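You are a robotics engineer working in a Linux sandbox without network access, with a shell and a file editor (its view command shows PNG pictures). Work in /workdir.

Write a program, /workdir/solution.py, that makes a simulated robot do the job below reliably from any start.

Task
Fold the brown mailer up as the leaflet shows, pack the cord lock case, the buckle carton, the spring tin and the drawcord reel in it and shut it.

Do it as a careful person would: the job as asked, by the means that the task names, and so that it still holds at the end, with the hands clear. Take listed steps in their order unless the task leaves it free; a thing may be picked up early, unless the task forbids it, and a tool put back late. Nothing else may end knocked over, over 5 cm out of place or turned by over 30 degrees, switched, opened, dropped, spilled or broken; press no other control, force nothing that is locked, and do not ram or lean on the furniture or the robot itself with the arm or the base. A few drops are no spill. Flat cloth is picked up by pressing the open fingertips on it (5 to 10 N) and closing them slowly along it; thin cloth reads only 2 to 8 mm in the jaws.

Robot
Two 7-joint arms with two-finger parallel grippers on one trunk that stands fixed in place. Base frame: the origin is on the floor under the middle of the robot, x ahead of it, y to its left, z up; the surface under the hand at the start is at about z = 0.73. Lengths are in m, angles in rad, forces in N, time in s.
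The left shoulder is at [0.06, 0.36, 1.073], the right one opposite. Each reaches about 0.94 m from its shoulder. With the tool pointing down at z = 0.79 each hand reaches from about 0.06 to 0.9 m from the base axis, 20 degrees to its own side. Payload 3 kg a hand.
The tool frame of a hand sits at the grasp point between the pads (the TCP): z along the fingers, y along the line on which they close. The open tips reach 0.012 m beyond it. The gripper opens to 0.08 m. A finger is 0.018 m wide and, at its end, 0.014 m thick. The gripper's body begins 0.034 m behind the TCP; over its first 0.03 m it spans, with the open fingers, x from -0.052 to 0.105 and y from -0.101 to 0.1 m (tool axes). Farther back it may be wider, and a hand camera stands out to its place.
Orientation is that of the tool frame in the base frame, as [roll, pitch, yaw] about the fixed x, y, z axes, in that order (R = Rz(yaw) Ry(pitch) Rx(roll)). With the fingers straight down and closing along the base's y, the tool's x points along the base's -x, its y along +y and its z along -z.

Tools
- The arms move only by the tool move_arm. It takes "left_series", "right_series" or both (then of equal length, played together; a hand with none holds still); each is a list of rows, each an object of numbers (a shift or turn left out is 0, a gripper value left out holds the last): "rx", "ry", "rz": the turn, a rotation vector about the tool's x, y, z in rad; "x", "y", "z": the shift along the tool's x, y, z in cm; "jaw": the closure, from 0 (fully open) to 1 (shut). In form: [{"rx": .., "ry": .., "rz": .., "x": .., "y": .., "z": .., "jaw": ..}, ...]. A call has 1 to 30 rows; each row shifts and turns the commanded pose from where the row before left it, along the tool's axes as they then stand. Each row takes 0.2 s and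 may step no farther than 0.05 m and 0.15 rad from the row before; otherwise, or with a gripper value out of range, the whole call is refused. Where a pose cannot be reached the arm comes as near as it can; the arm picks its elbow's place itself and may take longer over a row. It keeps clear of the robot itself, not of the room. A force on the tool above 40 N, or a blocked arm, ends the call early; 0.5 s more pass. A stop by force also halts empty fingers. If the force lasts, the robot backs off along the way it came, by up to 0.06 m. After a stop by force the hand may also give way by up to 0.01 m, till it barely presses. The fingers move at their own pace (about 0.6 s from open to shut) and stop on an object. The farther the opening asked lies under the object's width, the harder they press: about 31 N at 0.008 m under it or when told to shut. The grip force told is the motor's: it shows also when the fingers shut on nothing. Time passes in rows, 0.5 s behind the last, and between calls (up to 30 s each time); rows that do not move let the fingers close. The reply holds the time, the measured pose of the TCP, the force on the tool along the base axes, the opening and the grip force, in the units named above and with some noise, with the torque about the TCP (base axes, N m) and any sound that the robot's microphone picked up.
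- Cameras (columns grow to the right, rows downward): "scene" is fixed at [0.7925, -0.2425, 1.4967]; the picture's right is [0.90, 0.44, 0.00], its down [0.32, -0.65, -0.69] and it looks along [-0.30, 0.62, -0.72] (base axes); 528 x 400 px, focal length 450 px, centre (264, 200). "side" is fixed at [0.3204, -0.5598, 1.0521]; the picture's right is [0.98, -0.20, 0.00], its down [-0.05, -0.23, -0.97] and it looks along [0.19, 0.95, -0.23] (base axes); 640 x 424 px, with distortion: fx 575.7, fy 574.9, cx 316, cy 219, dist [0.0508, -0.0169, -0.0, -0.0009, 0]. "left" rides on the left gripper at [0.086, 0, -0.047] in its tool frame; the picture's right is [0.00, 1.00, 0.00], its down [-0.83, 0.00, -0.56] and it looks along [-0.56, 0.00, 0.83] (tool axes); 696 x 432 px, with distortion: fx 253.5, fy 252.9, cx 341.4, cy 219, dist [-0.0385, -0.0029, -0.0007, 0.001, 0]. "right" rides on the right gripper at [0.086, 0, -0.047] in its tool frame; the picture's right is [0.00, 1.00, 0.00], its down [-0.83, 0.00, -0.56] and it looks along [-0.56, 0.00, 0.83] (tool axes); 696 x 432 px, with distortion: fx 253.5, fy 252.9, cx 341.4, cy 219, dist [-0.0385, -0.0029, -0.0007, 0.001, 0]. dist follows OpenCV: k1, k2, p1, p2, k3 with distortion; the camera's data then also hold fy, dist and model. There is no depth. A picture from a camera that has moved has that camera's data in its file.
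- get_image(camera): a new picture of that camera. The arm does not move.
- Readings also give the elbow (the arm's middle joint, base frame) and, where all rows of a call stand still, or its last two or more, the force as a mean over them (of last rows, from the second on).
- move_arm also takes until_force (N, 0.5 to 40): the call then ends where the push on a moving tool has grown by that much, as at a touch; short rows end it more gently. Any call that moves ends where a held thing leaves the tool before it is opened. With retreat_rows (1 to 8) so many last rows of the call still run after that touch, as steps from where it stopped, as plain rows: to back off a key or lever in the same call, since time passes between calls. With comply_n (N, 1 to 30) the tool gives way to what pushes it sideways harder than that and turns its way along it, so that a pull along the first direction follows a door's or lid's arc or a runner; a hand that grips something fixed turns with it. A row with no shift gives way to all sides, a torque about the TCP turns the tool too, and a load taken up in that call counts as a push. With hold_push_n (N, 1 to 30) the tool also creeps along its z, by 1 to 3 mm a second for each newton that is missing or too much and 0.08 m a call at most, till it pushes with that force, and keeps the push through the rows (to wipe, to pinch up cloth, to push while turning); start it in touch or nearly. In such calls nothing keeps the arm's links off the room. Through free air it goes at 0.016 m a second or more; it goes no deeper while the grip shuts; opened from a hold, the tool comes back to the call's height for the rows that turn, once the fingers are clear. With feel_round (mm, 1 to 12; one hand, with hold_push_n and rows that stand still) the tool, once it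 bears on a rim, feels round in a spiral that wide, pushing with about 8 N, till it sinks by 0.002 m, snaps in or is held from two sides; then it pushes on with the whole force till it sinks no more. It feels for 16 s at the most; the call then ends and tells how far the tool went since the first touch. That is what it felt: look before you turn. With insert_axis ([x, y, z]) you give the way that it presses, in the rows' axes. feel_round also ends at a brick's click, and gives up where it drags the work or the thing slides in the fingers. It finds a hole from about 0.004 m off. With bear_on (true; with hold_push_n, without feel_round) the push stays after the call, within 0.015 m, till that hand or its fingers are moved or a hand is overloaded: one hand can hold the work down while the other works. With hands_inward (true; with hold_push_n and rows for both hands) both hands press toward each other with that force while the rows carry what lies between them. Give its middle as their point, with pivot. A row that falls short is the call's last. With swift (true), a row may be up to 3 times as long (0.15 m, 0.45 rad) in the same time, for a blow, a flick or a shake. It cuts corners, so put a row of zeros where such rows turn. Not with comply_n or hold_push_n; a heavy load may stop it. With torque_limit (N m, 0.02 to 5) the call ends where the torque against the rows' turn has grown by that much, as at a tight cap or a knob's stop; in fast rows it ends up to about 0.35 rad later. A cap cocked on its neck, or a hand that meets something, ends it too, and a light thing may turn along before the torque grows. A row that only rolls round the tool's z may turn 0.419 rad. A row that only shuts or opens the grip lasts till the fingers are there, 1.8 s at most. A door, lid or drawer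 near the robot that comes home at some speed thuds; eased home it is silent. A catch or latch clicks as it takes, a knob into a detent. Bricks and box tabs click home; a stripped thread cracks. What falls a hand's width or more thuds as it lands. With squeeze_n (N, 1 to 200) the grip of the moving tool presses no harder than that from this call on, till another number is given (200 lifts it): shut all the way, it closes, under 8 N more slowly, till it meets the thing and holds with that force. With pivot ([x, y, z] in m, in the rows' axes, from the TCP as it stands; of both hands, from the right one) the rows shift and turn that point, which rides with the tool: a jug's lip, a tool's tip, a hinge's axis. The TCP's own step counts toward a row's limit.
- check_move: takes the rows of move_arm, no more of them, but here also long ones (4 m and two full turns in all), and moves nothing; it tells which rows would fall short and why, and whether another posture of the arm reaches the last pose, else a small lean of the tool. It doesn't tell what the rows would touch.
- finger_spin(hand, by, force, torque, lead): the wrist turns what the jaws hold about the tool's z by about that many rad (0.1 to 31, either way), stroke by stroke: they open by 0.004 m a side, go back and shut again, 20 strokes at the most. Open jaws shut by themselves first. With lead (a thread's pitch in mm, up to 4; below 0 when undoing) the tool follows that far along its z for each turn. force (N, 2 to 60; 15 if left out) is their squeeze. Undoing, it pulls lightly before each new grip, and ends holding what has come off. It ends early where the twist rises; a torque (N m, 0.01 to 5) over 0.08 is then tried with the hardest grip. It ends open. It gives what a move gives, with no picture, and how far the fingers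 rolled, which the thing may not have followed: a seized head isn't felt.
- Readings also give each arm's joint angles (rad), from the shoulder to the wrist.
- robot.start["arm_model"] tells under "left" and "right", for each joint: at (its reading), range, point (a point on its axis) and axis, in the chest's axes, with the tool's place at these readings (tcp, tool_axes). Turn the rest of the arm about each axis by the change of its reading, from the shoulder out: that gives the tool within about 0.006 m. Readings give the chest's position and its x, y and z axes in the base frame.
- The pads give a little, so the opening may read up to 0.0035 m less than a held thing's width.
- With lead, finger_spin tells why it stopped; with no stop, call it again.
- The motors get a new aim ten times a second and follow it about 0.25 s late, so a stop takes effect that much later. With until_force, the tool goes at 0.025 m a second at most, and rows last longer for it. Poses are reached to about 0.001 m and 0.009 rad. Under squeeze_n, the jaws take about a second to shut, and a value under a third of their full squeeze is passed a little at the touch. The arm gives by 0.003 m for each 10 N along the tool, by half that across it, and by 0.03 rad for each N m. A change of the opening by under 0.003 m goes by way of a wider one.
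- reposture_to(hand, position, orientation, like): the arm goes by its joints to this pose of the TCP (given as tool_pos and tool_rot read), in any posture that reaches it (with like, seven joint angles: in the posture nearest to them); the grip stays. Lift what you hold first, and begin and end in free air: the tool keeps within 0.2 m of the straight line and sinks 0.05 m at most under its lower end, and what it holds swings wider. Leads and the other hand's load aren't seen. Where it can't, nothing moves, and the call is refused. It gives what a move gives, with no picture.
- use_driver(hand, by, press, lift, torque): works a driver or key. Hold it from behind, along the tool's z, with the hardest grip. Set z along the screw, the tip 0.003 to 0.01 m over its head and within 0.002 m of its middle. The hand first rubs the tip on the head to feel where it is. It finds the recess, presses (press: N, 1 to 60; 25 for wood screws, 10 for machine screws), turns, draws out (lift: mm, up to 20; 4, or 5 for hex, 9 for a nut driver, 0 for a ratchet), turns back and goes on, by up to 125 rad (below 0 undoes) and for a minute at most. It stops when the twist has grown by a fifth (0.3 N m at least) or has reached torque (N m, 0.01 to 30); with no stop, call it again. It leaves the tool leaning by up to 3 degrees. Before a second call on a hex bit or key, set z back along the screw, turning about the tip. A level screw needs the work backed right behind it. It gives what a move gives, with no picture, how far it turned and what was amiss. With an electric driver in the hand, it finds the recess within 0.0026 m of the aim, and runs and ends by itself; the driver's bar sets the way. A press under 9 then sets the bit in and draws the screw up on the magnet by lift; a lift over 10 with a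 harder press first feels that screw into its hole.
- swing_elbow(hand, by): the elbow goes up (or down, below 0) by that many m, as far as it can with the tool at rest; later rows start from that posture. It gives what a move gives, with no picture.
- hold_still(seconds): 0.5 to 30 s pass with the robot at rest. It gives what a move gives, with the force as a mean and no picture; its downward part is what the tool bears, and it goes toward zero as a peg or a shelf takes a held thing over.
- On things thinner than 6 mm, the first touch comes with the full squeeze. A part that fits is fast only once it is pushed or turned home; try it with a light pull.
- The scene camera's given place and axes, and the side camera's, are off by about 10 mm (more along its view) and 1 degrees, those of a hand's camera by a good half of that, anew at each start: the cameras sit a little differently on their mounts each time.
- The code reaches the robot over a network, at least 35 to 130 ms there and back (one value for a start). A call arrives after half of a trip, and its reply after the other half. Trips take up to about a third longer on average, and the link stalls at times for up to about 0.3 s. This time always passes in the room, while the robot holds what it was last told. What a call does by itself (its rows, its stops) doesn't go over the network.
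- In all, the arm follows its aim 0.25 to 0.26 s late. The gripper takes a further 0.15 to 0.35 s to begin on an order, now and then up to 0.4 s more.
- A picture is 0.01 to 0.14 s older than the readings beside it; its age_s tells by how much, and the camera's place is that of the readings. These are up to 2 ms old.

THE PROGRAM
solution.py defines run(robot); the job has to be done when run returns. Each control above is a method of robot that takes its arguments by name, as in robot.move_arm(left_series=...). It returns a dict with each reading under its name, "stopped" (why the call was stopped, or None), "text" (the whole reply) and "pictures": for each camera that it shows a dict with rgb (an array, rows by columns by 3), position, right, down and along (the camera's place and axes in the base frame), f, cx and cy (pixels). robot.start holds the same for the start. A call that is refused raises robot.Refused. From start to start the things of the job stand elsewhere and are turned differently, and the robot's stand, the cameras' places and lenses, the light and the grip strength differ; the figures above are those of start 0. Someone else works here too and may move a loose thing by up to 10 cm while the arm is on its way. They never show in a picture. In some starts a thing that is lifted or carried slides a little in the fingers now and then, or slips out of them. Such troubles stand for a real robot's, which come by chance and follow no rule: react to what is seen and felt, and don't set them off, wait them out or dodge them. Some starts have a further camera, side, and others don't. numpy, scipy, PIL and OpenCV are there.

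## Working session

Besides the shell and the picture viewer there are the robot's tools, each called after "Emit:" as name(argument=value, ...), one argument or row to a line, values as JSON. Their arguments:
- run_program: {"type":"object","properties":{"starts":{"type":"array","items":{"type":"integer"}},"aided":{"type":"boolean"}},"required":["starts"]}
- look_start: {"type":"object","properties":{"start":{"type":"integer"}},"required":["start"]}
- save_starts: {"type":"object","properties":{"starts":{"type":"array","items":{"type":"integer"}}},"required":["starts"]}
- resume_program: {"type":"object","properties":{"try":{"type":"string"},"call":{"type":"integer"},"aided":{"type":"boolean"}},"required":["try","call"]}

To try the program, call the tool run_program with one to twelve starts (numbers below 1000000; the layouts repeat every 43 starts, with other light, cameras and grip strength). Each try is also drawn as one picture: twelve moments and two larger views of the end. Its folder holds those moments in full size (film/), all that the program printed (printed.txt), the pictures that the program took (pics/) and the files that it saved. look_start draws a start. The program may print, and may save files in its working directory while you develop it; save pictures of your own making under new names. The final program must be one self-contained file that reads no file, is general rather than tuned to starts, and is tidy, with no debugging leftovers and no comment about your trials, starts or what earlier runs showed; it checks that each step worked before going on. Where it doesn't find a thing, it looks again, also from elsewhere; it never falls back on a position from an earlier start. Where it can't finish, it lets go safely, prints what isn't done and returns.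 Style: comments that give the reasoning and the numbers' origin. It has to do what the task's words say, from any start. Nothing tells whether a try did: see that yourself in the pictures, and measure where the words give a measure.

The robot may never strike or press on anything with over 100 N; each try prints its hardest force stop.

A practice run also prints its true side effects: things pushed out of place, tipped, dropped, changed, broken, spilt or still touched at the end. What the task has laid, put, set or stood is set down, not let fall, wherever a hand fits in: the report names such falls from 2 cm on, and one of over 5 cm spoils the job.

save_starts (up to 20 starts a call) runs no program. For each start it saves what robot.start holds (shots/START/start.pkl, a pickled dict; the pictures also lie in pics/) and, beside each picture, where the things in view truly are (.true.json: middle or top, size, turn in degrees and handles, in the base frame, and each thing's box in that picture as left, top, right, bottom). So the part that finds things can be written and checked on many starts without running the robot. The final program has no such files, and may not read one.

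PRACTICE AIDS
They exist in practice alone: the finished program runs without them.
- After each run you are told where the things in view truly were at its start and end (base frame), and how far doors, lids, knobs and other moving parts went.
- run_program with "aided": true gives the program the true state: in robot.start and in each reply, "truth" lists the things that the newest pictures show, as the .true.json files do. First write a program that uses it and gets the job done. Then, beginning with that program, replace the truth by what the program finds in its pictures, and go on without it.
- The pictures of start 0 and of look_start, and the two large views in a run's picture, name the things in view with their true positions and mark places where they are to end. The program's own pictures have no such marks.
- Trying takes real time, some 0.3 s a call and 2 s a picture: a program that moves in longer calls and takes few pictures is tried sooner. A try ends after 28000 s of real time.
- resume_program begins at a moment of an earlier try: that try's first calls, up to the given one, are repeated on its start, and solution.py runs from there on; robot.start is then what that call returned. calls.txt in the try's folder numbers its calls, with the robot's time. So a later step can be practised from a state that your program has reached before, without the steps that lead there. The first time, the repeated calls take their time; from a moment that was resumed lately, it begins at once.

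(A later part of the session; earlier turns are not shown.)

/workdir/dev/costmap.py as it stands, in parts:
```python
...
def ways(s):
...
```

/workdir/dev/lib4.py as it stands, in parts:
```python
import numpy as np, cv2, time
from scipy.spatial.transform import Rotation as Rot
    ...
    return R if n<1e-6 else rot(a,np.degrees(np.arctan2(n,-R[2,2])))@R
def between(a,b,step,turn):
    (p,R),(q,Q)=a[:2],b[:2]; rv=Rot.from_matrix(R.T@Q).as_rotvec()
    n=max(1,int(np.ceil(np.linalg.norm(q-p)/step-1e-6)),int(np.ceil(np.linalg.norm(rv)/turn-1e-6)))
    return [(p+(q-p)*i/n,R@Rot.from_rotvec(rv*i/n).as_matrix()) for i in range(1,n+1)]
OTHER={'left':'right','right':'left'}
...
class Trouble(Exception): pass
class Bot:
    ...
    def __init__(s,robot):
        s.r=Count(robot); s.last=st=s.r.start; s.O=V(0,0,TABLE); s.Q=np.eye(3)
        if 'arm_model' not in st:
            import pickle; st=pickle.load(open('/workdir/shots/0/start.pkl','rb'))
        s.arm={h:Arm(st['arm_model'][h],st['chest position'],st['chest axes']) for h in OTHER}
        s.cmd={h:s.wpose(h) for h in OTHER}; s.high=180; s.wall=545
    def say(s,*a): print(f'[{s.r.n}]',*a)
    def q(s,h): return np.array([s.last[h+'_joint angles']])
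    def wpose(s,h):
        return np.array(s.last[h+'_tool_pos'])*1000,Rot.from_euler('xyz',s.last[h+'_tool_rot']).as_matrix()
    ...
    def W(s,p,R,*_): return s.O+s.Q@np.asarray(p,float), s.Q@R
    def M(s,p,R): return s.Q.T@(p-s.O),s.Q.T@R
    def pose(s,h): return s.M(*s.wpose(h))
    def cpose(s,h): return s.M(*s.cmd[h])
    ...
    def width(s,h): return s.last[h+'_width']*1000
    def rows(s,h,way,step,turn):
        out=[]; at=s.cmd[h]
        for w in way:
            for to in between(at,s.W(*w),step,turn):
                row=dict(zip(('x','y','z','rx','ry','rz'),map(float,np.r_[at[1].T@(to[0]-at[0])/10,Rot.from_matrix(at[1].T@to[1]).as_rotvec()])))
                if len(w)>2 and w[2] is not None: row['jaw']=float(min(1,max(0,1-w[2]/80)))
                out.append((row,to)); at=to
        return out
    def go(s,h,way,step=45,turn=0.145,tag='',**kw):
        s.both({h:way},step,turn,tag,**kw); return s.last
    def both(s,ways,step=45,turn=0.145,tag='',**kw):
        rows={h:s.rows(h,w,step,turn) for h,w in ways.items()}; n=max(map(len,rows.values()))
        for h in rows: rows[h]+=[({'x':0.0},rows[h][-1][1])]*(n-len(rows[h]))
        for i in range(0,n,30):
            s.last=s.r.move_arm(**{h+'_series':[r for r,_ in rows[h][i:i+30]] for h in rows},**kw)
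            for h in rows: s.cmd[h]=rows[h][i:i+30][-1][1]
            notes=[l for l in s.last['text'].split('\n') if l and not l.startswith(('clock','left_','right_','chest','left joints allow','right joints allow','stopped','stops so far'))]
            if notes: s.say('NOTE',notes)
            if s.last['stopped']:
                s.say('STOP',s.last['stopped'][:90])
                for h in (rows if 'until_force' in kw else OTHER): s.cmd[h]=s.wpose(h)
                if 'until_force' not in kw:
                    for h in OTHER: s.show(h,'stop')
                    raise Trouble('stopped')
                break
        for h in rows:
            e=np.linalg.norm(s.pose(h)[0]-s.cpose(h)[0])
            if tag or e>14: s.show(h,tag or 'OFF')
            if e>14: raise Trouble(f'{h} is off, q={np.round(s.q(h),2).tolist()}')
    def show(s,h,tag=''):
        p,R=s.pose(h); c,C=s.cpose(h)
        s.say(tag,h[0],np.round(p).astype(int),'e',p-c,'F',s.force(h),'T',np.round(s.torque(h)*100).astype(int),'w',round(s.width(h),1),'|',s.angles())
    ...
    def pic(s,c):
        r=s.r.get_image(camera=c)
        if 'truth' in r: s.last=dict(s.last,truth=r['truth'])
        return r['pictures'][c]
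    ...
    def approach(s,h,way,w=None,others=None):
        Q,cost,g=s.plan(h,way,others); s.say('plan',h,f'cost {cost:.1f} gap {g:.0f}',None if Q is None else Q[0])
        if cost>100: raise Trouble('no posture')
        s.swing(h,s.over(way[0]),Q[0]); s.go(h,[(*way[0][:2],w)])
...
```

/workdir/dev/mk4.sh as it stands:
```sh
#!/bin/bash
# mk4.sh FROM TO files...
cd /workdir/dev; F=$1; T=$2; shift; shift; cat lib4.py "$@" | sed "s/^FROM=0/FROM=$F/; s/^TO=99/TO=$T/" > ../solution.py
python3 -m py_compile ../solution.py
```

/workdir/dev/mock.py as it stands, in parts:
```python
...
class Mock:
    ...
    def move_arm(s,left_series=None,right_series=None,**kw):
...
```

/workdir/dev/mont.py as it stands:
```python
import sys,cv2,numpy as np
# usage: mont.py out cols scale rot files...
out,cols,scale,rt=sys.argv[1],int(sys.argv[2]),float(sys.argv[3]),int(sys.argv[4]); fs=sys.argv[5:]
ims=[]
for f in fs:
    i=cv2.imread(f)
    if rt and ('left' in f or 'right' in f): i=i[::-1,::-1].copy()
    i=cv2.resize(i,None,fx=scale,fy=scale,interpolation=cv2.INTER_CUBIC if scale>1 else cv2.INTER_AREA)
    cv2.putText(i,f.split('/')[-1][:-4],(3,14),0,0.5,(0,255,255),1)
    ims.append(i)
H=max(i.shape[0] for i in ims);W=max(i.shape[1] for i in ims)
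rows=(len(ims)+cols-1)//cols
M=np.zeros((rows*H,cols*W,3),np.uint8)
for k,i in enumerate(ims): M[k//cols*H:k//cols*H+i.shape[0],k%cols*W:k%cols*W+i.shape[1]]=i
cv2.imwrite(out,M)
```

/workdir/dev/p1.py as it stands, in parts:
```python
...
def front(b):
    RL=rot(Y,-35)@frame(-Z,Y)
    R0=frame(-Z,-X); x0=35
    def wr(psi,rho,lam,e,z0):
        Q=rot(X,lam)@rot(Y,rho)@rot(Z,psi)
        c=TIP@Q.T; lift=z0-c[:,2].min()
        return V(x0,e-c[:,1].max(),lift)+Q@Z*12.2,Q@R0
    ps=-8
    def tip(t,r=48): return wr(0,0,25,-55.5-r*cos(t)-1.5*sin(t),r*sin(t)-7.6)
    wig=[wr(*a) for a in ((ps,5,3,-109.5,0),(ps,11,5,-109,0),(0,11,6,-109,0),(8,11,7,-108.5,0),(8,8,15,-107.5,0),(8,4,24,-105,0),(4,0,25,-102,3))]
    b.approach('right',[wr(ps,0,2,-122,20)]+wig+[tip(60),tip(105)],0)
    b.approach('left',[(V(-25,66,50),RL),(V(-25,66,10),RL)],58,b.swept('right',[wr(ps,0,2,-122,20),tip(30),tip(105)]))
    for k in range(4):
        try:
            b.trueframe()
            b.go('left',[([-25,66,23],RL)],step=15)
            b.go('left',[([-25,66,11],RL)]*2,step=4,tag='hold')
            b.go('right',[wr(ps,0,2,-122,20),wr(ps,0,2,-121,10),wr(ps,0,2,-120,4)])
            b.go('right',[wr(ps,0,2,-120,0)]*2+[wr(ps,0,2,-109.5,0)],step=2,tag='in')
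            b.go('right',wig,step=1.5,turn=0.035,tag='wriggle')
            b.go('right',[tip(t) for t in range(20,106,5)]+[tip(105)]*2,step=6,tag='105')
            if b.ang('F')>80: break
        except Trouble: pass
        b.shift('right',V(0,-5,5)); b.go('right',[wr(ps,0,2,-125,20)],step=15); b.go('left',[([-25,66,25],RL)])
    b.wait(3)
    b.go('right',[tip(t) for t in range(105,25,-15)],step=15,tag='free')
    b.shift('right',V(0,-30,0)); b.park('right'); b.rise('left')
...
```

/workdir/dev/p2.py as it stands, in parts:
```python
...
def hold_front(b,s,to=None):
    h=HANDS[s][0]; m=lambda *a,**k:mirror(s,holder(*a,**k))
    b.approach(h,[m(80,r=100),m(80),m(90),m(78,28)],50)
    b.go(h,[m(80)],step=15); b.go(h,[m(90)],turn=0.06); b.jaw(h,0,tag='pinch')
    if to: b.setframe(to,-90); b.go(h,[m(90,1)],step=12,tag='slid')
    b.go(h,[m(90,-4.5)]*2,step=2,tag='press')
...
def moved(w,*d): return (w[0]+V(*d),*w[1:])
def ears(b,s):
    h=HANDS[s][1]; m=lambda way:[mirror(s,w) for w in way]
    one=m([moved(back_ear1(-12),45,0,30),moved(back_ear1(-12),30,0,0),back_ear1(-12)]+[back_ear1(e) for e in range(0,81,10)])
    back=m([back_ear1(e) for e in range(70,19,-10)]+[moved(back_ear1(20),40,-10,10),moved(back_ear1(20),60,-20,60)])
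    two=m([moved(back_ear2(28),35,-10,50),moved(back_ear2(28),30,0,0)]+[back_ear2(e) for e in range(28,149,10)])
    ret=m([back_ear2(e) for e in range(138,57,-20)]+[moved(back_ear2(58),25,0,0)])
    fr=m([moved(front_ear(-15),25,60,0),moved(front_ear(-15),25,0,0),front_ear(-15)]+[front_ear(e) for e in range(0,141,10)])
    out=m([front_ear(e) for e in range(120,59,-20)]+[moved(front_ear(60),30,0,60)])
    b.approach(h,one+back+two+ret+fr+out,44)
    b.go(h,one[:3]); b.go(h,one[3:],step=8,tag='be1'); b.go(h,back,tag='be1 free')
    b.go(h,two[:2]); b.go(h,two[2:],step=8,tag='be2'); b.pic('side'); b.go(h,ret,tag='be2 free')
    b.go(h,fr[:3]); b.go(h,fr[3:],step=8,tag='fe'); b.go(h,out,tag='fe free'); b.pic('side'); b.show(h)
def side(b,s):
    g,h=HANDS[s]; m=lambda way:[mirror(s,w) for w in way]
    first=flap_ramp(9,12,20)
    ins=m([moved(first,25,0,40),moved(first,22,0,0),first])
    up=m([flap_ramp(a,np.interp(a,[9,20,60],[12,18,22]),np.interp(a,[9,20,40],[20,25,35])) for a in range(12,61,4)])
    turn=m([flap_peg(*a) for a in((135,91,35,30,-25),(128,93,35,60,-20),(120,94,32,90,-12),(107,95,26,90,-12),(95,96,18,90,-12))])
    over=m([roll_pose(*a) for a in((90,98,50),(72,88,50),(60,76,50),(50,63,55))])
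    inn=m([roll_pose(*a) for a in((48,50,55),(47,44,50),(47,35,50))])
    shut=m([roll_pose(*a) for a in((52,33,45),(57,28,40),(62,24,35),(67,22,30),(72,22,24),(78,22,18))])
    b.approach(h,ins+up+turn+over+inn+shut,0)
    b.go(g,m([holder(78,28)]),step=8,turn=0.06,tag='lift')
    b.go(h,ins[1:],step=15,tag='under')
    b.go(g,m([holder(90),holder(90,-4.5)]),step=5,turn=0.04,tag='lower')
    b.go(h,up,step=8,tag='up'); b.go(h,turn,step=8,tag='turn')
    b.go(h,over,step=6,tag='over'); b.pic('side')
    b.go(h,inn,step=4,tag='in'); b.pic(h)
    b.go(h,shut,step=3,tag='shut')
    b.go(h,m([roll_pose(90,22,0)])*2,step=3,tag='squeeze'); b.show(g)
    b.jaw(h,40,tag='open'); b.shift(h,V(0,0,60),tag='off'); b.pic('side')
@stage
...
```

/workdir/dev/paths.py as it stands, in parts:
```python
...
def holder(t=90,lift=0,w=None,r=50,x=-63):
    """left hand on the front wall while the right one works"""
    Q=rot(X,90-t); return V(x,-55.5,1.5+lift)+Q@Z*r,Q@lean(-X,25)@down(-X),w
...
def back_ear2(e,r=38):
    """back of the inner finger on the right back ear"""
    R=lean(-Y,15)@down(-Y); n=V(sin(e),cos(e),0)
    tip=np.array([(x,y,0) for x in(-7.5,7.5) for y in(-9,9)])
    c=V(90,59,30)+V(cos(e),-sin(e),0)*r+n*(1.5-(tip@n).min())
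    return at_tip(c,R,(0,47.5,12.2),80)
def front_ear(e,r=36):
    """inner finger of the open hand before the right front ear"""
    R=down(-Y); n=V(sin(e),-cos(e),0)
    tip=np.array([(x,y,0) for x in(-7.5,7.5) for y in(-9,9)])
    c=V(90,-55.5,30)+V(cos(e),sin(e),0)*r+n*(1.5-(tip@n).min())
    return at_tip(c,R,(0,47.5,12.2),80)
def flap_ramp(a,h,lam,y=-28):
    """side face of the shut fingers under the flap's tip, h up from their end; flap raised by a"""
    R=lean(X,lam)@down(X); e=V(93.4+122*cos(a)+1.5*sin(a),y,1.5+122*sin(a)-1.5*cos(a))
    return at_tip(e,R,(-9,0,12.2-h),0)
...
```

```bash
cd /workdir; head -c 2300 runs/033_start0/printed.txt; ls runs/033_start0/pics; cd runs/033_start0/pics; python3 /workdir/dev/mont.py /tmp/m.png 2 1 0 $(ls *_side.png | tail -5 | sed -n '1p;3p;4p;5p')
```

```text
[0] === stage 4 ears_left t=131 real 0
[0] plan right cost 1.0 gap 163 [ 0.7 -0.   0.2  2.2  0.   1.  -0.7]
[5] pinch r [ 63 -55  54] e [0.2 0.4 2. ] F [ 1.2 -1.   6.2] T [  3 -25  -1] w 2.9 | B=74 F=90 L=1 rbe=-1 rI=1 rW=-8 M(1,1,2) y-89 t0
[6] slid r [ 64 -55  53] e [0.6 0.1 0.9] F [ 0.7 -1.2  3.9] T [  0 -15   0] w 2.9 | B=74 F=90 L=1 rbe=-1 rI=1 rW=-8 M(2,-0,2) y-90 t0
[7] press r [ 63 -55  53] e [0.5 0.6 6.4] F [ 2.3 -5.1 16.4] T [-19 -16  -3] w 2.9 | B=74 F=91 L=1 rbe=-1 rI=1 rW=-8 M(2,-0,1) y-90 t0
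[7] plan left cost 1.4 gap 40 [ 0.8 -0.2 -0.7  2.4 -0.2  0.9 -1.3]
[11] be1 l [-96   6  41] e [ 0.1 -0.8  0.9] F [-0.4  0.5 -0.1] T [0 2 0] w 26.1 | B=88 F=90 lbe=80 M(-1,0,1) y-90 t0
[12] be1 free l [-192    7  100] e [0.4 0.6 0.5] F [ 0.2 -0.3  0.2] T [2 0 0] w 39.8 | F=90 lbe=38 M(-1,0,1) y-90 t0
[14] be2 l [-111   25   42] e [ 1.2  0.6 -0.2] F [-0.2  0.3 -0.2] T [0 1 1] w 79.7 | B=79 F=90 lbe=146 M(-1,0,1) y-90 t0
[16] be2 free l [-194   30   42] e [-0.2 -0.  -0.1] F [ 0.3 -0.3  0.6] T [ 2  2 -1] w 79.8 | F=90 lbe=74 M(-1,1,1) y-90 t0
[18] fe l [-119  -22   43] e [-0.6  0.5  0.4] F [ 0.9 -0.1  0.1] T [1 2 2] w 79.8 | F=89 lbe=74 lfe=-28 rbe=-1 M(1,4,1) y-90 t0
[19] fe free l [-195  -30  103] e [1.3 0.2 0.8] F [ 0.3  0.6 -0.4] T [-1  3  3] w 79.8 | B=72 F=89 lfe=-28 rbe=-1 M(1,4,1) y-90 t0
[20]  l [-195  -30  103] e [1.3 0.2 0.8] F [ 0.3  0.6 -0.4] T [-1  3  3] w 79.8 | B=72 F=89 lfe=-28 rbe=-1 M(1,4,1) y-90 t0
[25] let go r [ 63 -56 112] e [-0.3 -0.2  0.9] F [-0.3  0.   0.6] T [0 2 1] w 50.2 | B=72 F=73 lfe=-28 rbe=-1 rI=1 rW=-8 M(1,2,2) y-90 t1
[27] === stage 5 ears_right t=184 real 129
[27] plan left cost 3.5 gap 232 [-0.7 -0.8  1.   2.6  0.8  1.2 -1.8]
[32] pinch l [-63 -55  52] e [-0.1  0.   0.3] F [-0.3  1.   0.8] T [ 6  7 -3] w 2.9 | B=72 F=90 lbe=73 lfe=-27 M(1,-0,2) y-90 t0
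[33] press l [-63 -56  52] e [ 0.2 -0.2  4.5] F [ 0.3 -0.6 11.1] T [  3 -10  14] w 2.9 | B=72 F=90 lbe=73 lfe=-27 M(1,-0,2) y-90 t0
[33] plan right cost 0.8 gap 46 [-0.5  0.2  1.1  2.1 -0.2  1.  -0.9]
[37] be1 r [97  7 40] e [ 0.9  0.4 -0.2] F [ 2.  -0.1  0.2] T [-2  2  1] w 25.7 | F=90 lbe=73 lfe=-27 rbe=77 rI=1 rW=-8 M(0,0,1) y-90 t0
[38] be1 free r [191   6  99] e [-0.8 -0.5 -1. ] F [ 0.3 -0.5  0.5] T [-2 -1  6] w 39.9 | F=90 lbe=73 lfe=-27 rbe=37 rI=1 rW=-8 M(0,0,1) y-90 t0078_side.json
078_side.png
096_side.json
096_side.png
102_side.json
102_side.png
127_side.json
127_side.png
133_side.json
133_side.png
140_side.json
140_side.png
```

View /tmp/m.png

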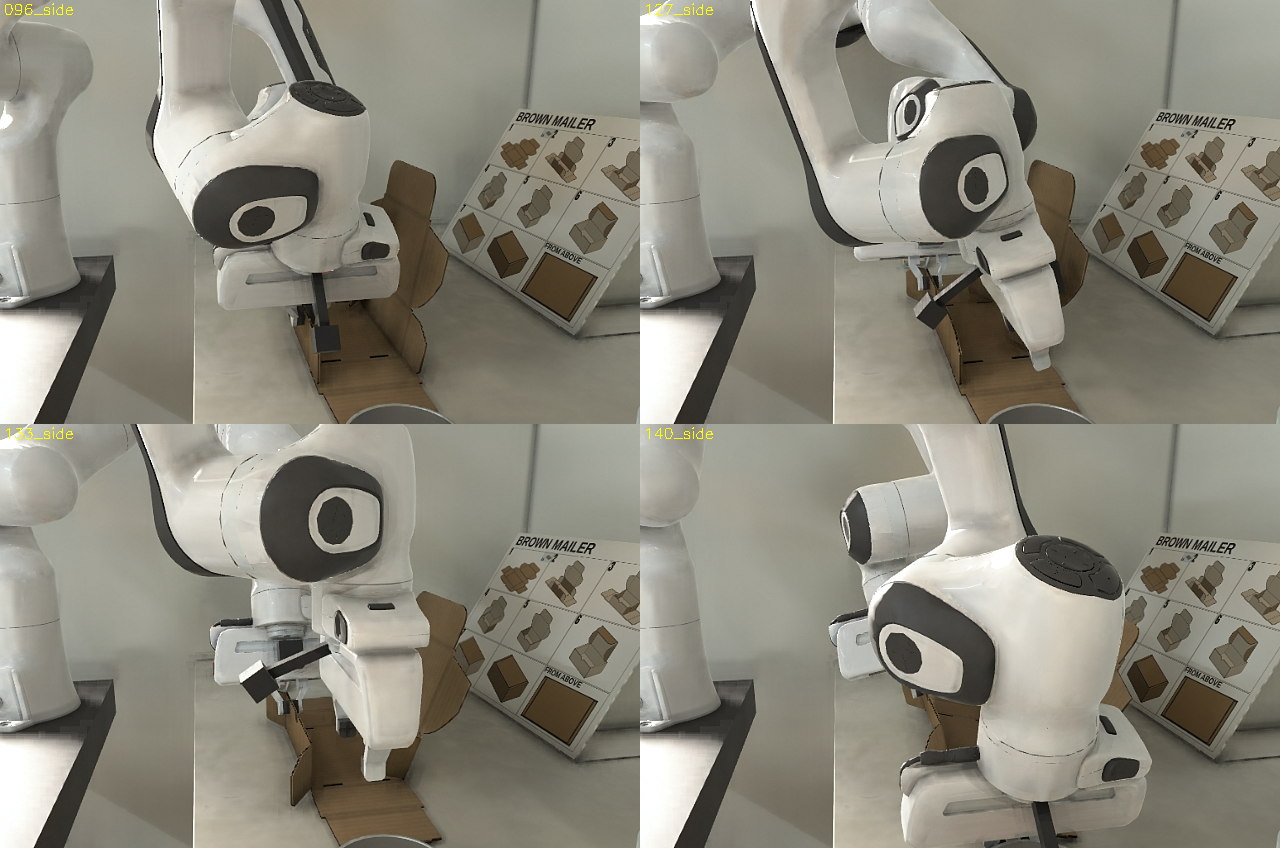

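```bash
cd /workdir/dev; python3 - <<'EOF'
s=open('lib4.py').read()
i=s.index("    def rows(s,h,way,step,turn):"); j=s.index("    def go(s,h,way")
s=s[:i]+'''    def rows(s,ways,step,turn):
        out={h:[] for h in ways}; at={h:s.cmd[h] for h in ways}
        for ws in zip(*ways.values()):
            n=max(len(between(at[h],s.W(*w),step,turn)) for h,w in zip(ways,ws))
            for h,w in zip(ways,ws):
                for to in between(at[h],s.W(*w),step,turn,n):
                    p,R=at[h]
                    row=dict(zip(('x','y','z','rx','ry','rz'),map(float,np.r_[R.T@(to[0]-p)/10,Rot.from_matrix(R.T@to[1]).as_rotvec()])))
                    if len(w)>2 and w[2] is not None: row['jaw']=float(min(1,max(0,1-w[2]/80)))
                    out[h].append((row,to)); at[h]=to
        return out
'''+s[j:]
s=s.replace("""        rows={h:s.rows(h,w,step,turn) for h,w in ways.items()}; n=max(map(len,rows.values()))
        for h in rows: rows[h]+=[({'x':0.0},rows[h][-1][1])]*(n-len(rows[h]))
""","""        rows=s.rows(ways,step,turn); n=max(map(len,rows.values()))
""")
s=s.replace("def between(a,b,step,turn):","def between(a,b,step,turn,n=1):").replace("n=max(1,int(np.ceil(np.linalg.norm(q-p)","n=max(n,int(np.ceil(np.linalg.norm(q-p)")
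open('lib4.py','w').write(s)
s=open('p2.py').read()
s=s.replace("[moved(back_ear2(58),25,0,0)])","[moved(back_ear2(58),20,0,0),moved(back_ear2(58),20,-10,48)])")
s=s.replace("fr=m([moved(front_ear(-15),25,60,0),moved(front_ear(-15),25,0,0),front_ear(-15)]+[front_ear(e) for e in range(0,141,10)])","fr=m([moved(front_ear(-15),0,0,48),front_ear(-15)]+[front_ear(e) for e in range(0,141,10)])")
s=s.replace("b.go(h,fr[:3]); b.go(h,fr[3:],step=8,tag='fe')","b.go(h,fr[:2]); b.go(h,fr[2:],step=10,tag='fe')")
s=s.replace("b.go(h,two[2:],step=8,tag='be2'); b.pic('side'); ","b.go(h,two[2:],step=10,tag='be2'); ").replace("b.go(h,out,tag='fe free'); b.pic('side'); b.show(h)","b.go(h,out,tag='fe free')")
i=s.index("    first=flap_ramp(9,12,20)"); j=s.index("    turn=m([flap_peg")
s=s[:i]+'''    lifts=np.array([85,80,73,65,55,45,35,25,15,7,0,-4]); hz=np.maximum(0,lifts-27.5*np.minimum(.24,lifts/111))
    ramp=[moved(flap_ramp(a,22,np.interp(a,[0,25],[30,35])),0,0,z) for a,z in zip(np.degrees(np.arcsin((hz[0]-hz)/122)),hz)]
    ins=m([moved(ramp[0],28,0,40),moved(ramp[0],28,0,0),ramp[0]])
    up=m([flap_ramp(a,22,35) for a in range(44,61,4)])
'''+s[j:]
s=s.replace("b.approach(h,ins+up+turn+over+inn+shut,0)\n    b.go(g,m([holder(78,28)]),step=8,turn=0.06,tag='lift')","b.go(g,m([holder(78,0),holder(78,85)]),step=15,turn=0.1,tag='lift')\n    b.approach(h,ins+m(ramp)+up+turn+over+inn+shut,0)")
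s=s.replace("b.go(g,m([holder(90),holder(90,-4.5)]),step=5,turn=0.04,tag='lower')","b.both({g:m([holder(78,l) for l in lifts]),h:m(ramp)},step=10,tag='lower')")
s=s.replace("b.go(h,turn,step=8,tag='turn')","b.go(h,turn,step=8,tag='turn')\n    b.go(g,m([holder(90,-4)]),turn=0.07,tag='90')")
s=s.replace("m(78,28)],50)","m(78,85)],50)")
open('p2.py','w').write(s)
EOF
./mk4.sh 4 9 paths.py p1.py p2.py; python3 mock.py 0 0.49 0.13 -90 | cut -c1-170 | grep -E "plan|TROUBLE|least|differs|==="
```

```text
[0] === stage 4 ears_left t=0 real 0
[0] plan right cost 0.9 gap 279 [ 0.9  0.1 -0.   2.1  0.   1.  -0.7]
[8] plan left cost 2.5 gap 41 [ 0.6 -0.2 -0.5  2.4 -0.1  0.9 -1.4]
[26] === stage 5 ears_right t=50 real 1
[26] plan left cost 3.8 gap 235 [-0.7 -0.8  1.   2.6  0.8  1.2 -1.8]
[32] plan right cost 0.8 gap 45 [-0.6  0.3  1.3  2.  -0.3  1.  -0.8]
[43] === stage 6 side_right t=86 real 2
[44] plan right cost 5.4 gap 10 [ 0.4 -0.2  0.1  2.4  0.   0.9 -1. ]
[68] === stage 7 side_left t=130 real 3
[68] plan right cost 0.8 gap 163 [ 0.9  0.1 -0.   2.1  0.   1.  -0.7]
[75] plan left cost 11.0 gap 14 [-0.4 -0.4  0.3  2.6  0.2  1.  -1.7]
[98] === end t=181 real 4 F=90 M(0,0,1) y-90 t0
least gap (np.float64(-0.4127882192264707), 62) cpu 4.015595436096191
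```

Emit:
resume_program(
  try="runs/032_start0",
  call=59,
  aided=true,
)

```text
start 0: the program ran to its end; ended at 220 s after 44 calls; force stops 1, the hardest at 52 N; side effects: sample box front is still touched; picture: runs/034_start0/film.png
truly, at the start (base frame, m): brown mailer middle [0.448, 0.131, 0.731], turned -64.0 degrees; cord lock case middle [0.448, 0.426, 0.741], turned 75.0 degrees; brown mailer inside top [0.451, 0.133, 0.733], turned -64.0 degrees; buckle carton middle [0.6, 0.409, 0.74], turned -19.0 degrees; spring tin middle [0.742, 0.546, 0.74], turned 11.0 degrees; drawcord reel middle [0.36, 0.527, 0.74], turned 147.0 degrees; brown mailer right outer wall middle [0.501, 0.021, 0.731], turned to -0.0 degrees (shut 90.0, open 0.0); brown mailer right wall top middle [0.515, -0.008, 0.731], turned to 0.0 degrees (shut 90.0, open 0.0); brown mailer right front ear middle [0.422, -0.008, 0.731], turned to -0.0 degrees (shut 90.0, open 0.0); brown mailer right back ear middle [0.572, 0.065, 0.731], turned to 0.0 degrees (shut 90.0, open 0.0); brown mailer right inner wall middle [0.529, -0.037, 0.731], turned to 0.0 degrees (shut 90.0, open 0.0); brown mailer front wall middle [0.372, 0.095, 0.731], turned to 0.0 degrees (shut 90.0, open 0.0); brown mailer back wall middle [0.524, 0.168, 0.731], turned to -0.0 degrees (shut 90.0, open 0.0); brown mailer right lid wing middle [0.644, 0.112, 0.731], turned to 0.0 degrees (shut 90.0, open 0.0); brown mailer lid middle [0.598, 0.204, 0.731], turned to -0.0 degrees (shut 90.0, open 0.0); liner ring middle [0.475, -0.165, 0.75], turned -90.0 degrees
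truly, at the end (base frame, m): brown mailer middle [0.492, 0.132, 0.732], turned -90.0 degrees; cord lock case middle [0.448, 0.426, 0.741], turned 75.0 degrees; brown mailer inside top [0.496, 0.132, 0.733], turned -90.0 degrees; buckle carton middle [0.6, 0.409, 0.74], turned -19.0 degrees; spring tin middle [0.742, 0.546, 0.74], turned 11.0 degrees; drawcord reel middle [0.36, 0.527, 0.74], turned 147.0 degrees; brown mailer left front ear middle [0.457, 0.229, 0.762], turned to 71.4 degrees (shut 90.0, open 0.0); brown mailer front wall middle [0.433, 0.132, 0.761], turned to 83.9 degrees (shut 90.0, open 0.0); brown mailer left outer wall middle [0.492, 0.254, 0.732], turned to 0.8 degrees (shut 90.0, open 0.0); brown mailer right inner wall middle [0.492, -0.055, 0.733], turned to 0.8 degrees (shut 90.0, open 0.0); brown mailer left back ear middle [0.533, 0.229, 0.765], turned to 73.0 degrees (shut 90.0, open 0.0); brown mailer right wall top middle [0.492, -0.023, 0.732], turned to 0.4 degrees (shut 90.0, open 0.0); brown mailer right front ear middle [0.456, 0.034, 0.762], turned to 70.4 degrees (shut 90.0, open 0.0); brown mailer left wall top middle [0.492, 0.287, 0.733], turned to -0.0 degrees (shut 90.0, open 0.0); brown mailer right outer wall middle [0.492, 0.009, 0.732], turned to 0.2 degrees (shut 90.0, open 0.0); liner ring middle [0.475, -0.165, 0.75], turned -90.0 degrees
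truly, parts that move: brown mailer right outer wall turns from 90 (shut) to 0 (open) degrees: -0 at the start, -0 to 0.4 on the way, 0.2 at the end; brown mailer right wall top turns from 90 (shut) to 0 (open) degrees: 0 at the start, 0 to 0.5 on the way, 0.4 at the end; brown mailer right front ear turns from 90 (shut) to 0 (open) degrees: -0 at the start, -0 to 140 on the way, 70.4 at the end; brown mailer right back ear turns from 90 (shut) to 0 (open) degrees: 0 at the start, -0.9 to 143.4 on the way, 72.5 at the end; brown mailer right inner wall turns from 90 (shut) to 0 (open) degrees: 0 at the start, 0 to 0.9 on the way, 0.8 at the end; brown mailer front wall turns from 90 (shut) to 0 (open) degrees: 0 at the start, 0 to 90.2 on the way, 83.9 at the end; brown mailer back wall turns from 90 (shut) to 0 (open) degrees: -0 at the start, -0 to 86.9 on the way, 75.4 at the end; brown mailer right lid wing turns from 90 (shut) to 0 (open) degrees: 0 at the start, -7.5 to 0 on the way, -7.5 at the end
 [0.2 0.9 1.4] T [ 0 -2  2] w 39.5 | F=90 lbe=38 M(0,0,1) y-90 t0
[14] be2 l [-111   25   42] e [ 1.1  0.3 -0.3] F [-2.1 -0.7 -0.1] T [-3  0  2] w 79.6 | B=77 F=90 lbe=144 M(0,1,1) y-90 t0
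[15] be2 free l [-189   19   90] e [-0.7 -1.2 -0.2] F [-0.1 -0.2 -0.4] T [ 3 -2 -2] w 79.9 | F=90 lbe=73 M(0,1,1) y-90 t0
[17] fe l [-119  -21   43] e [-0.6  0.9  0.6] F [-1.1  0.4  0.4] T [-3 -3  7] w 79.8 | F=90 lbe=73 lfe=142 M(1,2,2) y-90 t0
[18] fe free l [-196  -30  103] e [0.4 0.7 0.8] F [ 0.7 -0.   0.3] T [-2  0  0] w 79.9 | B=73 F=90 lfe=72 rbe=-1 M(1,2,1) y-90 t0
[23] let go r [ 63 -56 111] e [ 0.1 -0.8 -0.2] F [ 0.6 -0.2 -1.7] T [-2  5  4] w 50.1 | B=72 F=72 lfe=72 L=1 rbe=-1 rI=1 rW=-8 M(1,2,1) y-90 t0
[25] === stage 5 ears_right t=181 real 99
[25] plan left cost 3.5 gap 234 [-0.7 -0.8  1.   2.6  0.8  1.2 -1.8]
[30] pinch l [-63 -55  53] e [-0.2  0.1  1.4] F [-0.6 -0.1  5.6] T [  2 -29  -2] w 2.8 | B=72 F=90 lbe=73 lfe=72 M(-2,1,1) y-90 t0
[31] press l [-63 -56  53] e [-0.1 -0.2  5.9] F [ 0.8  0.5 14.7] T [ 12  15 -13] w 2.8 | B=72 F=89 lbe=73 lfe=72 M(-2,1,2) y-90 t0
[31] plan right cost 0.8 gap 44 [-0.6  0.3  1.2  2.  -0.3  1.  -0.8]
[35] be1 r [98  7 40] e [2.  0.2 0.2] F [ 0.7 -0.4  0.3] T [-3 -2  3] w 26.1 | F=90 lbe=73 lfe=72 rbe=75 rI=1 rW=-8 M(-1,0,2) y-90 t0
[36] be1 free r [191   7  98] e [-0.9  0.2 -1.4] F [ 0.3 -0.8 -0.6] T [-4 -5 -1] w 39.6 | F=90 lbe=73 lfe=72 rbe=36 rI=1 rW=-8 M(-1,0,2) y-90 t0
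[38] be2 r [113  25  42] e [0.7 0.1 0.3] F [ 0.8 -0.5  1.5] T [-1  2  1] w 79.6 | F=90 lbe=73 lfe=72 rbe=143 rI=1 rW=-8 M(-1,0,2) y-90 t0
[39] be2 free r [188  20  90] e [-0.3 -0.  -0.1] F [ 0.7 -0.   0.2] T [-1 -3 -3] w 79.7 | F=90 lbe=73 lfe=72 rbe=72 rI=1 rW=-8 M(-1,0,2) y-90 t0
[41] fe r [119 -21  42] e [0.5 0.9 0. ] F [0.2 1.1 0.1] T [-2 -1  0] w 79.7 | F=90 lbe=73 lfe=72 rbe=72 rfe=140 rI=1 M(-1,0,2) y-89 t0
[42] fe free r [196 -31 104] e [ 0.2 -0.1  1.5] F [-0.2  0.5 -0.6] T [-2 -2 -3] w 79.7 | F=90 lbe=73 lfe=72 rfe=71 rI=1 M(-1,0,2) y-90 t0
[42] === stage 6 side_right t=219 real 174
[43] STOP stopped in row 3 (left hand): the force on the tool passed its limit at 52 N (the readings
[43] stop l [-61 -61  52] e [0. 0. 0.] F [-0.9  0.8  0.3] T [-3  2 -8] w 2.8 | F=83 lbe=73 lfe=71 lO=1 rfe=70 rI=1 M(-0,-1,2) y-90 t1
[43] stop r [196 -30 104] e [0. 0. 0.] F [ 0.2  0.6 -0.6] T [1 0 1] w 79.7 | F=83 lbe=73 lfe=71 lO=1 rfe=70 rI=1 M(-0,-1,2) y-90 t1
[43] TROUBLE stopped
[44] === end t=220 real 179 F=84 lbe=73 lfe=71 lO=1 rfe=70 rI=1 M(-0,-1,2) y-90 t1
```

```bash
cd /workdir/dev; tail -4 ../runs/034_start0/calls.txt; head -3 ../runs/034_start0/calls.txt; python3 - <<'EOF'
s=open('lib4.py').read()
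i=s.index("    def rows(s,ways,step,turn):"); j=s.index("    def show(s,h,tag='')")
s=s[:i]+'''    def rows(s,ways,step,turn):
        """for each row: the waypoint it leads to, and each hand's row and pose"""
        out=[]; at={h:s.cmd[h] for h in ways}
        for k,ws in enumerate(zip(*ways.values())):
            n=max(len(between(at[h],s.W(*w),step,turn)) for h,w in zip(ways,ws))
            for tos in zip(*[between(at[h],s.W(*w),step,turn,n) for h,w in zip(ways,ws)]):
                rows={}
                for h,w,to in zip(ways,ws,tos):
                    p,R=at[h]; at[h]=to
                    rows[h]=dict(zip(('x','y','z','rx','ry','rz'),map(float,np.r_[R.T@(to[0]-p)/10,Rot.from_matrix(R.T@to[1]).as_rotvec()])))
                    if len(w)>2 and w[2] is not None: rows[h]['jaw']=float(min(1,max(0,1-w[2]/80)))
                out.append((k,rows,dict(at)))
        return out
    def go(s,h,way,step=45,turn=0.145,tag='',**kw):
        s.both({h:way},step,turn,tag,**kw); return s.last
    def both(s,ways,step=45,turn=0.145,tag='',again=2,**kw):
        rows=s.rows(ways,step,turn)
        for i in range(0,len(rows),30):
            part=rows[i:i+30]
            s.last=s.r.move_arm(**{h+'_series':[r[1][h] for r in part] for h in ways},**kw)
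            s.cmd.update(part[-1][2])
            notes=[l for l in s.last['text'].split('\\n') if l and not l.startswith(('clock','left_','right_','chest','left joints allow','right joints allow','stopped','stops so far'))]
            if notes: s.say('NOTE',notes)
            if s.last['stopped']:
                s.say('STOP',s.last['stopped'][:90]); was=dict(s.cmd)
                for h in (ways if 'until_force' in kw else OTHER): s.cmd[h]=s.wpose(h)
                if 'until_force' in kw: break
                for h in OTHER: s.show(h,'stop')
                if not again: raise Trouble('stopped')
                n=re.search(r'row (\\d+)',s.last['stopped']); part=part[:int(n[1])] if n else part
                k=min(part,key=lambda r:sum(np.linalg.norm(r[2][h][0]-s.cmd[h][0]) for h in ways))[0]
                for h in OTHER:
                    if h not in ways and np.linalg.norm(was[h][0]-s.cmd[h][0])>3: s.both({h:[s.M(*was[h])]},4,again=0)
                return s.both({h:w[k:] for h,w in ways.items()},step,turn,tag,again-1,**kw)
        for h in ways:
            e=np.linalg.norm(s.pose(h)[0]-s.cpose(h)[0])
            if tag or e>14: s.show(h,tag or 'OFF')
            if e>14: raise Trouble(f'{h} is off, q={np.round(s.q(h),2).tolist()}')
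'''+s[j:]
s=s.replace("import numpy as np, cv2, time","import numpy as np, cv2, time, re")
open('lib4.py','w').write(s)
s=open('p2.py').read()
s=s.replace("b.go(g,m([holder(78,0),holder(78,85)])","b.go(g,m([holder(90,3),holder(78,20),holder(78,85)])")
open('p2.py','w').write(s)
s=open('p1.py').read()
s=s.replace("step=2,tag='in')","step=2,tag='in',again=0)").replace("tag='wriggle')","tag='wriggle',again=0)")
open('p1.py','w').write(s)
EOF
./mk4.sh 6 9 paths.py p1.py p2.py; python3 mock.py 0 0.49 0.13 -90 | cut -c1-170 | grep -E "plan|TROUBLE|least|differs|==="
```

```text
100 217.3 s move_arm
101 219.1 s move_arm
102 220.2 s move_arm
103 220.3 s get_image
1 1.6 s reposture_to
2 3.0 s move_arm
3 7.7 s reposture_to
[0] === stage 6 side_right t=0 real 0
[2] plan right cost 5.4 gap 10 [ 0.4 -0.2  0.1  2.4  0.   0.9 -1. ]
[26] === stage 7 side_left t=49 real 1
[26] plan right cost 0.8 gap 163 [ 0.9  0.1 -0.   2.1  0.   1.  -0.7]
[33] plan left cost 11.0 gap 14 [-0.4 -0.4  0.3  2.6  0.2  1.  -1.7]
[56] === end t=101 real 2 F=90 M(0,0,1) y-90 t0
least gap (np.float64(0.9904161376748277), 20) cpu 1.5234057903289795
```

```bash
cd /workdir/dev; python3 - <<'EOF'
s=open('lib4.py').read()
s=s.replace("s.high=180; s.wall=545","s.high=180; s.wall=545\n        for h in OTHER:\n            F=np.array(s.last[h+'_ft_force'])\n            if F[2]>4: s.cmd[h]=(s.cmd[h][0]-Z*F[2]/2.5,s.cmd[h][1])")
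open('lib4.py','w').write(s)
s=open('p2.py').read()
s=s.replace("tag='over'); b.pic('side')","tag='over'); b.pic(h)").replace("b.go(h,shut,step=3,tag='shut')","b.go(h,shut,step=3,tag='shut'); b.pic(h)").replace("tag='off'); b.pic('side')","tag='off'); b.pic(h)").replace("b.go(h,turn,step=8,tag='turn')","b.go(h,turn,step=8,tag='turn'); b.pic(h)")
open('p2.py','w').write(s)
EOF
./mk4.sh 6 6 paths.py p1.py p2.py
```

```text
(no output)
```

Emit:
resume_program(
  try="runs/034_start0",
  call=101,
  aided=true,
)

```text
start 0: the program ran to its end; ended at 249 s after 18 calls; force stops 0; side effects: sample box front is still touched; sample box right side is still touched; sample box right inner is still touched; picture: runs/035_start0/film.png
truly, at the start (base frame, m): brown mailer middle [0.448, 0.131, 0.731], turned -64.0 degrees; cord lock case middle [0.448, 0.426, 0.741], turned 75.0 degrees; brown mailer inside top [0.451, 0.133, 0.733], turned -64.0 degrees; buckle carton middle [0.6, 0.409, 0.74], turned -19.0 degrees; spring tin middle [0.742, 0.546, 0.74], turned 11.0 degrees; drawcord reel middle [0.36, 0.527, 0.74], turned 147.0 degrees; brown mailer right outer wall middle [0.501, 0.021, 0.731], turned to -0.0 degrees (shut 90.0, open 0.0); brown mailer right wall top middle [0.515, -0.008, 0.731], turned to 0.0 degrees (shut 90.0, open 0.0); brown mailer right front ear middle [0.422, -0.008, 0.731], turned to -0.0 degrees (shut 90.0, open 0.0); brown mailer right back ear middle [0.572, 0.065, 0.731], turned to 0.0 degrees (shut 90.0, open 0.0); brown mailer right inner wall middle [0.529, -0.037, 0.731], turned to 0.0 degrees (shut 90.0, open 0.0); brown mailer front wall middle [0.372, 0.095, 0.731], turned to 0.0 degrees (shut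 90.0, open 0.0); brown mailer back wall middle [0.524, 0.168, 0.731], turned to -0.0 degrees (shut 90.0, open 0.0); brown mailer right lid wing middle [0.644, 0.112, 0.731], turned to 0.0 degrees (shut 90.0, open 0.0); brown mailer lid middle [0.598, 0.204, 0.731], turned to -0.0 degrees (shut 90.0, open 0.0); liner ring middle [0.475, -0.165, 0.75], turned -90.0 degrees
truly, at the end (base frame, m): brown mailer middle [0.493, 0.131, 0.731], turned -90.0 degrees; cord lock case middle [0.448, 0.426, 0.741], turned 75.0 degrees; brown mailer inside top [0.497, 0.131, 0.733], turned -90.0 degrees; buckle carton middle [0.6, 0.409, 0.74], turned -19.0 degrees; spring tin middle [0.742, 0.546, 0.74], turned 11.0 degrees; drawcord reel middle [0.36, 0.527, 0.74], turned 147.0 degrees; brown mailer right inner wall middle [0.493, 0.058, 0.773], turned to 111.8 degrees (shut 90.0, open 0.0); brown mailer right outer wall middle [0.493, 0.038, 0.761], turned to 89.5 degrees (shut 90.0, open 0.0); brown mailer right wall top middle [0.493, 0.039, 0.793], turned to 31.1 degrees (shut 90.0, open 0.0); brown mailer right front ear middle [0.462, 0.041, 0.759], turned to 89.5 degrees (shut 90.0, open 0.0); brown mailer left front ear middle [0.461, 0.229, 0.759], turned to 71.0 degrees (shut 90.0, open 0.0); brown mailer right back ear middle [0.535, 0.041, 0.766], turned to 89.3 degrees (shut 90.0, open 0.0); brown mailer front wall middle [0.438, 0.131, 0.76], turned to 89.4 degrees (shut 90.0, open 0.0); brown mailer left outer wall middle [0.494, 0.254, 0.732], turned to 0.3 degrees (shut 90.0, open 0.0); brown mailer left back ear middle [0.536, 0.228, 0.765], turned to 72.9 degrees (shut 90.0, open 0.0); brown mailer back wall middle [0.559, 0.131, 0.759], turned to 70.4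 degrees (shut 90.0, open 0.0)
truly, parts that move: brown mailer right outer wall turns from 90 (shut) to 0 (open) degrees: -0 at the start, -0 to 90.5 on the way, 89.5 at the end; brown mailer right wall top turns from 90 (shut) to 0 (open) degrees: 0 at the start, 0 to 61.2 on the way, 31.1 at the end; brown mailer right front ear turns from 90 (shut) to 0 (open) degrees: -0 at the start, -0 to 140 on the way, 89.5 at the end; brown mailer right back ear turns from 90 (shut) to 0 (open) degrees: 0 at the start, -0.9 to 142.9 on the way, 89.3 at the end; brown mailer right inner wall turns from 90 (shut) to 0 (open) degrees: 0 at the start, 0 to 111.8 on the way, 111.8 at the end; brown mailer front wall turns from 90 (shut) to 0 (open) degrees: 0 at the start, 0 to 90.3 on the way, 89.4 at the end; brown mailer back wall turns from 90 (shut) to 0 (open) degrees: -0 at the start, -0 to 86 on the way, 70.4 at the end; brown mailer right lid wing turns from 90 (shut) to 0 (open) degrees: 0 at the start, -7.5 to 0 on the way, -7.4 at the end
[0] === stage 6 side_right t=218 real 0
[1] lift l [-64 -65 137] e [-0.9  0.6  1.8] F [-0.2 -0.2 -0.9] T [-6 10  1] w 2.8 | F=47 lfe=71 rbe=72 rfe=71 rI=1 M(-3,-8,58) y-90 t31
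[1] plan right cost 5.4 gap 10 [ 0.7 -0.2 -0.1  2.4 -0.   0.9 -1. ]
[5] under r [221 -28  64] e [ 2.3 -0.  -1.1] F [ 4.2  0.3 -0.2] T [-1  0 -5] w 0.0 | F=47 lbe=73 lfe=71 rfe=70 rI=1 rO=1 M(-5,-8,58) y-90 t31
[6] lower l [-64 -66  51] e [-0.7 -0.   4.9] F [-2.   1.3  7.1] T [15  1 32] w 2.8 | F=77 lbe=73 lfe=71 rfe=70 rI=13 rO=24 rP=15 M(-4,2,1) y-89 t0
[6] lower r [190 -28  65] e [ 0.6  0.2 -0.4] F [ 3.5 -1.6  0.8] T [2 4 3] w 0.0 | F=77 lbe=73 lfe=71 rfe=70 rI=13 rO=24 rP=15 M(-4,2,1) y-89 t0
[7] up r [157 -28  94] e [-0.4  0.3  0.4] F [1.4 0.3 0. ] T [ 2 -3  3] w 0.0 | F=77 lbe=73 lfe=71 rbe=72 rfe=77 rI=8 rO=52 rP=11 M(-4,1,2) y-89 t0
[8] turn r [112 -12 104] e [ 0.4 -0.3  0.4] F [ 0.9  0.4 -1.3] T [ 2 -2  0] w 0.0 | F=77 lbe=73 lfe=71 rbe=87 rfe=88 rI=4 rW=-7 rO=83 rP=7 M(-3,1,2) y-90 t0
[10] 90 l [-64 -55  53] e [-0.8  0.2  5.1] F [-0.4  0.2  8.5] T [  4 -20   8] w 2.8 | F=90 lbe=73 lfe=71 rbe=87 rfe=89 rI=4 rW=-7 rO=84 rP=7 M(-3,1,1) y-90 t0
[11] over r [ 78 -12  77] e [1.  0.3 1.7] F [1.4 0.9 2.3] T [ 1  6 -3] w 54.7 | F=90 lbe=73 lfe=71 rbe=101 rfe=90 rI=28 rW=-7 rO=90 rP=61 M(-3,1,1) y-90 t0
[13] in r [ 71 -13  50] e [-1.  -0.6  2.4] F [-0.3  0.7  3.1] T [-4  6 -3] w 49.8 | B=70 F=90 lbe=73 lfe=71 rbe=94 rfe=90 rI=84 rO=90 rP=42 M(-3,0,1) y-90 t0
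[15] shut r [ 78 -12  44] e [-8.7 -0.4 10.2] F [-13.   -0.1  14.3] T [ -7  48 -16] w 31.0 | B=70 F=90 lbe=73 lfe=71 rbe=89 rfe=90 rI=112 rO=90 rP=31 M(-1,0,1) y-90 t0
[17] squeeze r [ 79 -13  44] e [-10.7  -0.6  10.1] F [-16.8  -1.7  16.6] T [-12  44  -9] w 30.8 | B=70 F=89 lbe=73 lfe=71 rbe=89 rfe=90 rI=112 rO=90 rP=31 M(0,0,1) y-90 t0
[17] TROUBLE right is off, q=[[1.14, 0.65, -0.34, 2.04, 0.47, 0.5, 0.44]]
[18] === end t=249 real 77 B=70 F=89 lbe=73 lfe=71 rbe=89 rfe=90 rI=112 rO=90 rP=31 M(0,0,1) y-90 t0
```

```bash
cd /workdir/runs/035_start0/pics; ls
```

```text
141_right.json
141_right.png
144_right.json
144_right.png
146_right.json
146_right.png
149_right.json
149_right.png
151_side.json
151_side.png
```

```bash
cd /workdir/runs/035_start0/pics; python3 /workdir/dev/mont.py /tmp/m.png 2 1 0 *_right.png
```

```text
(no output)
```

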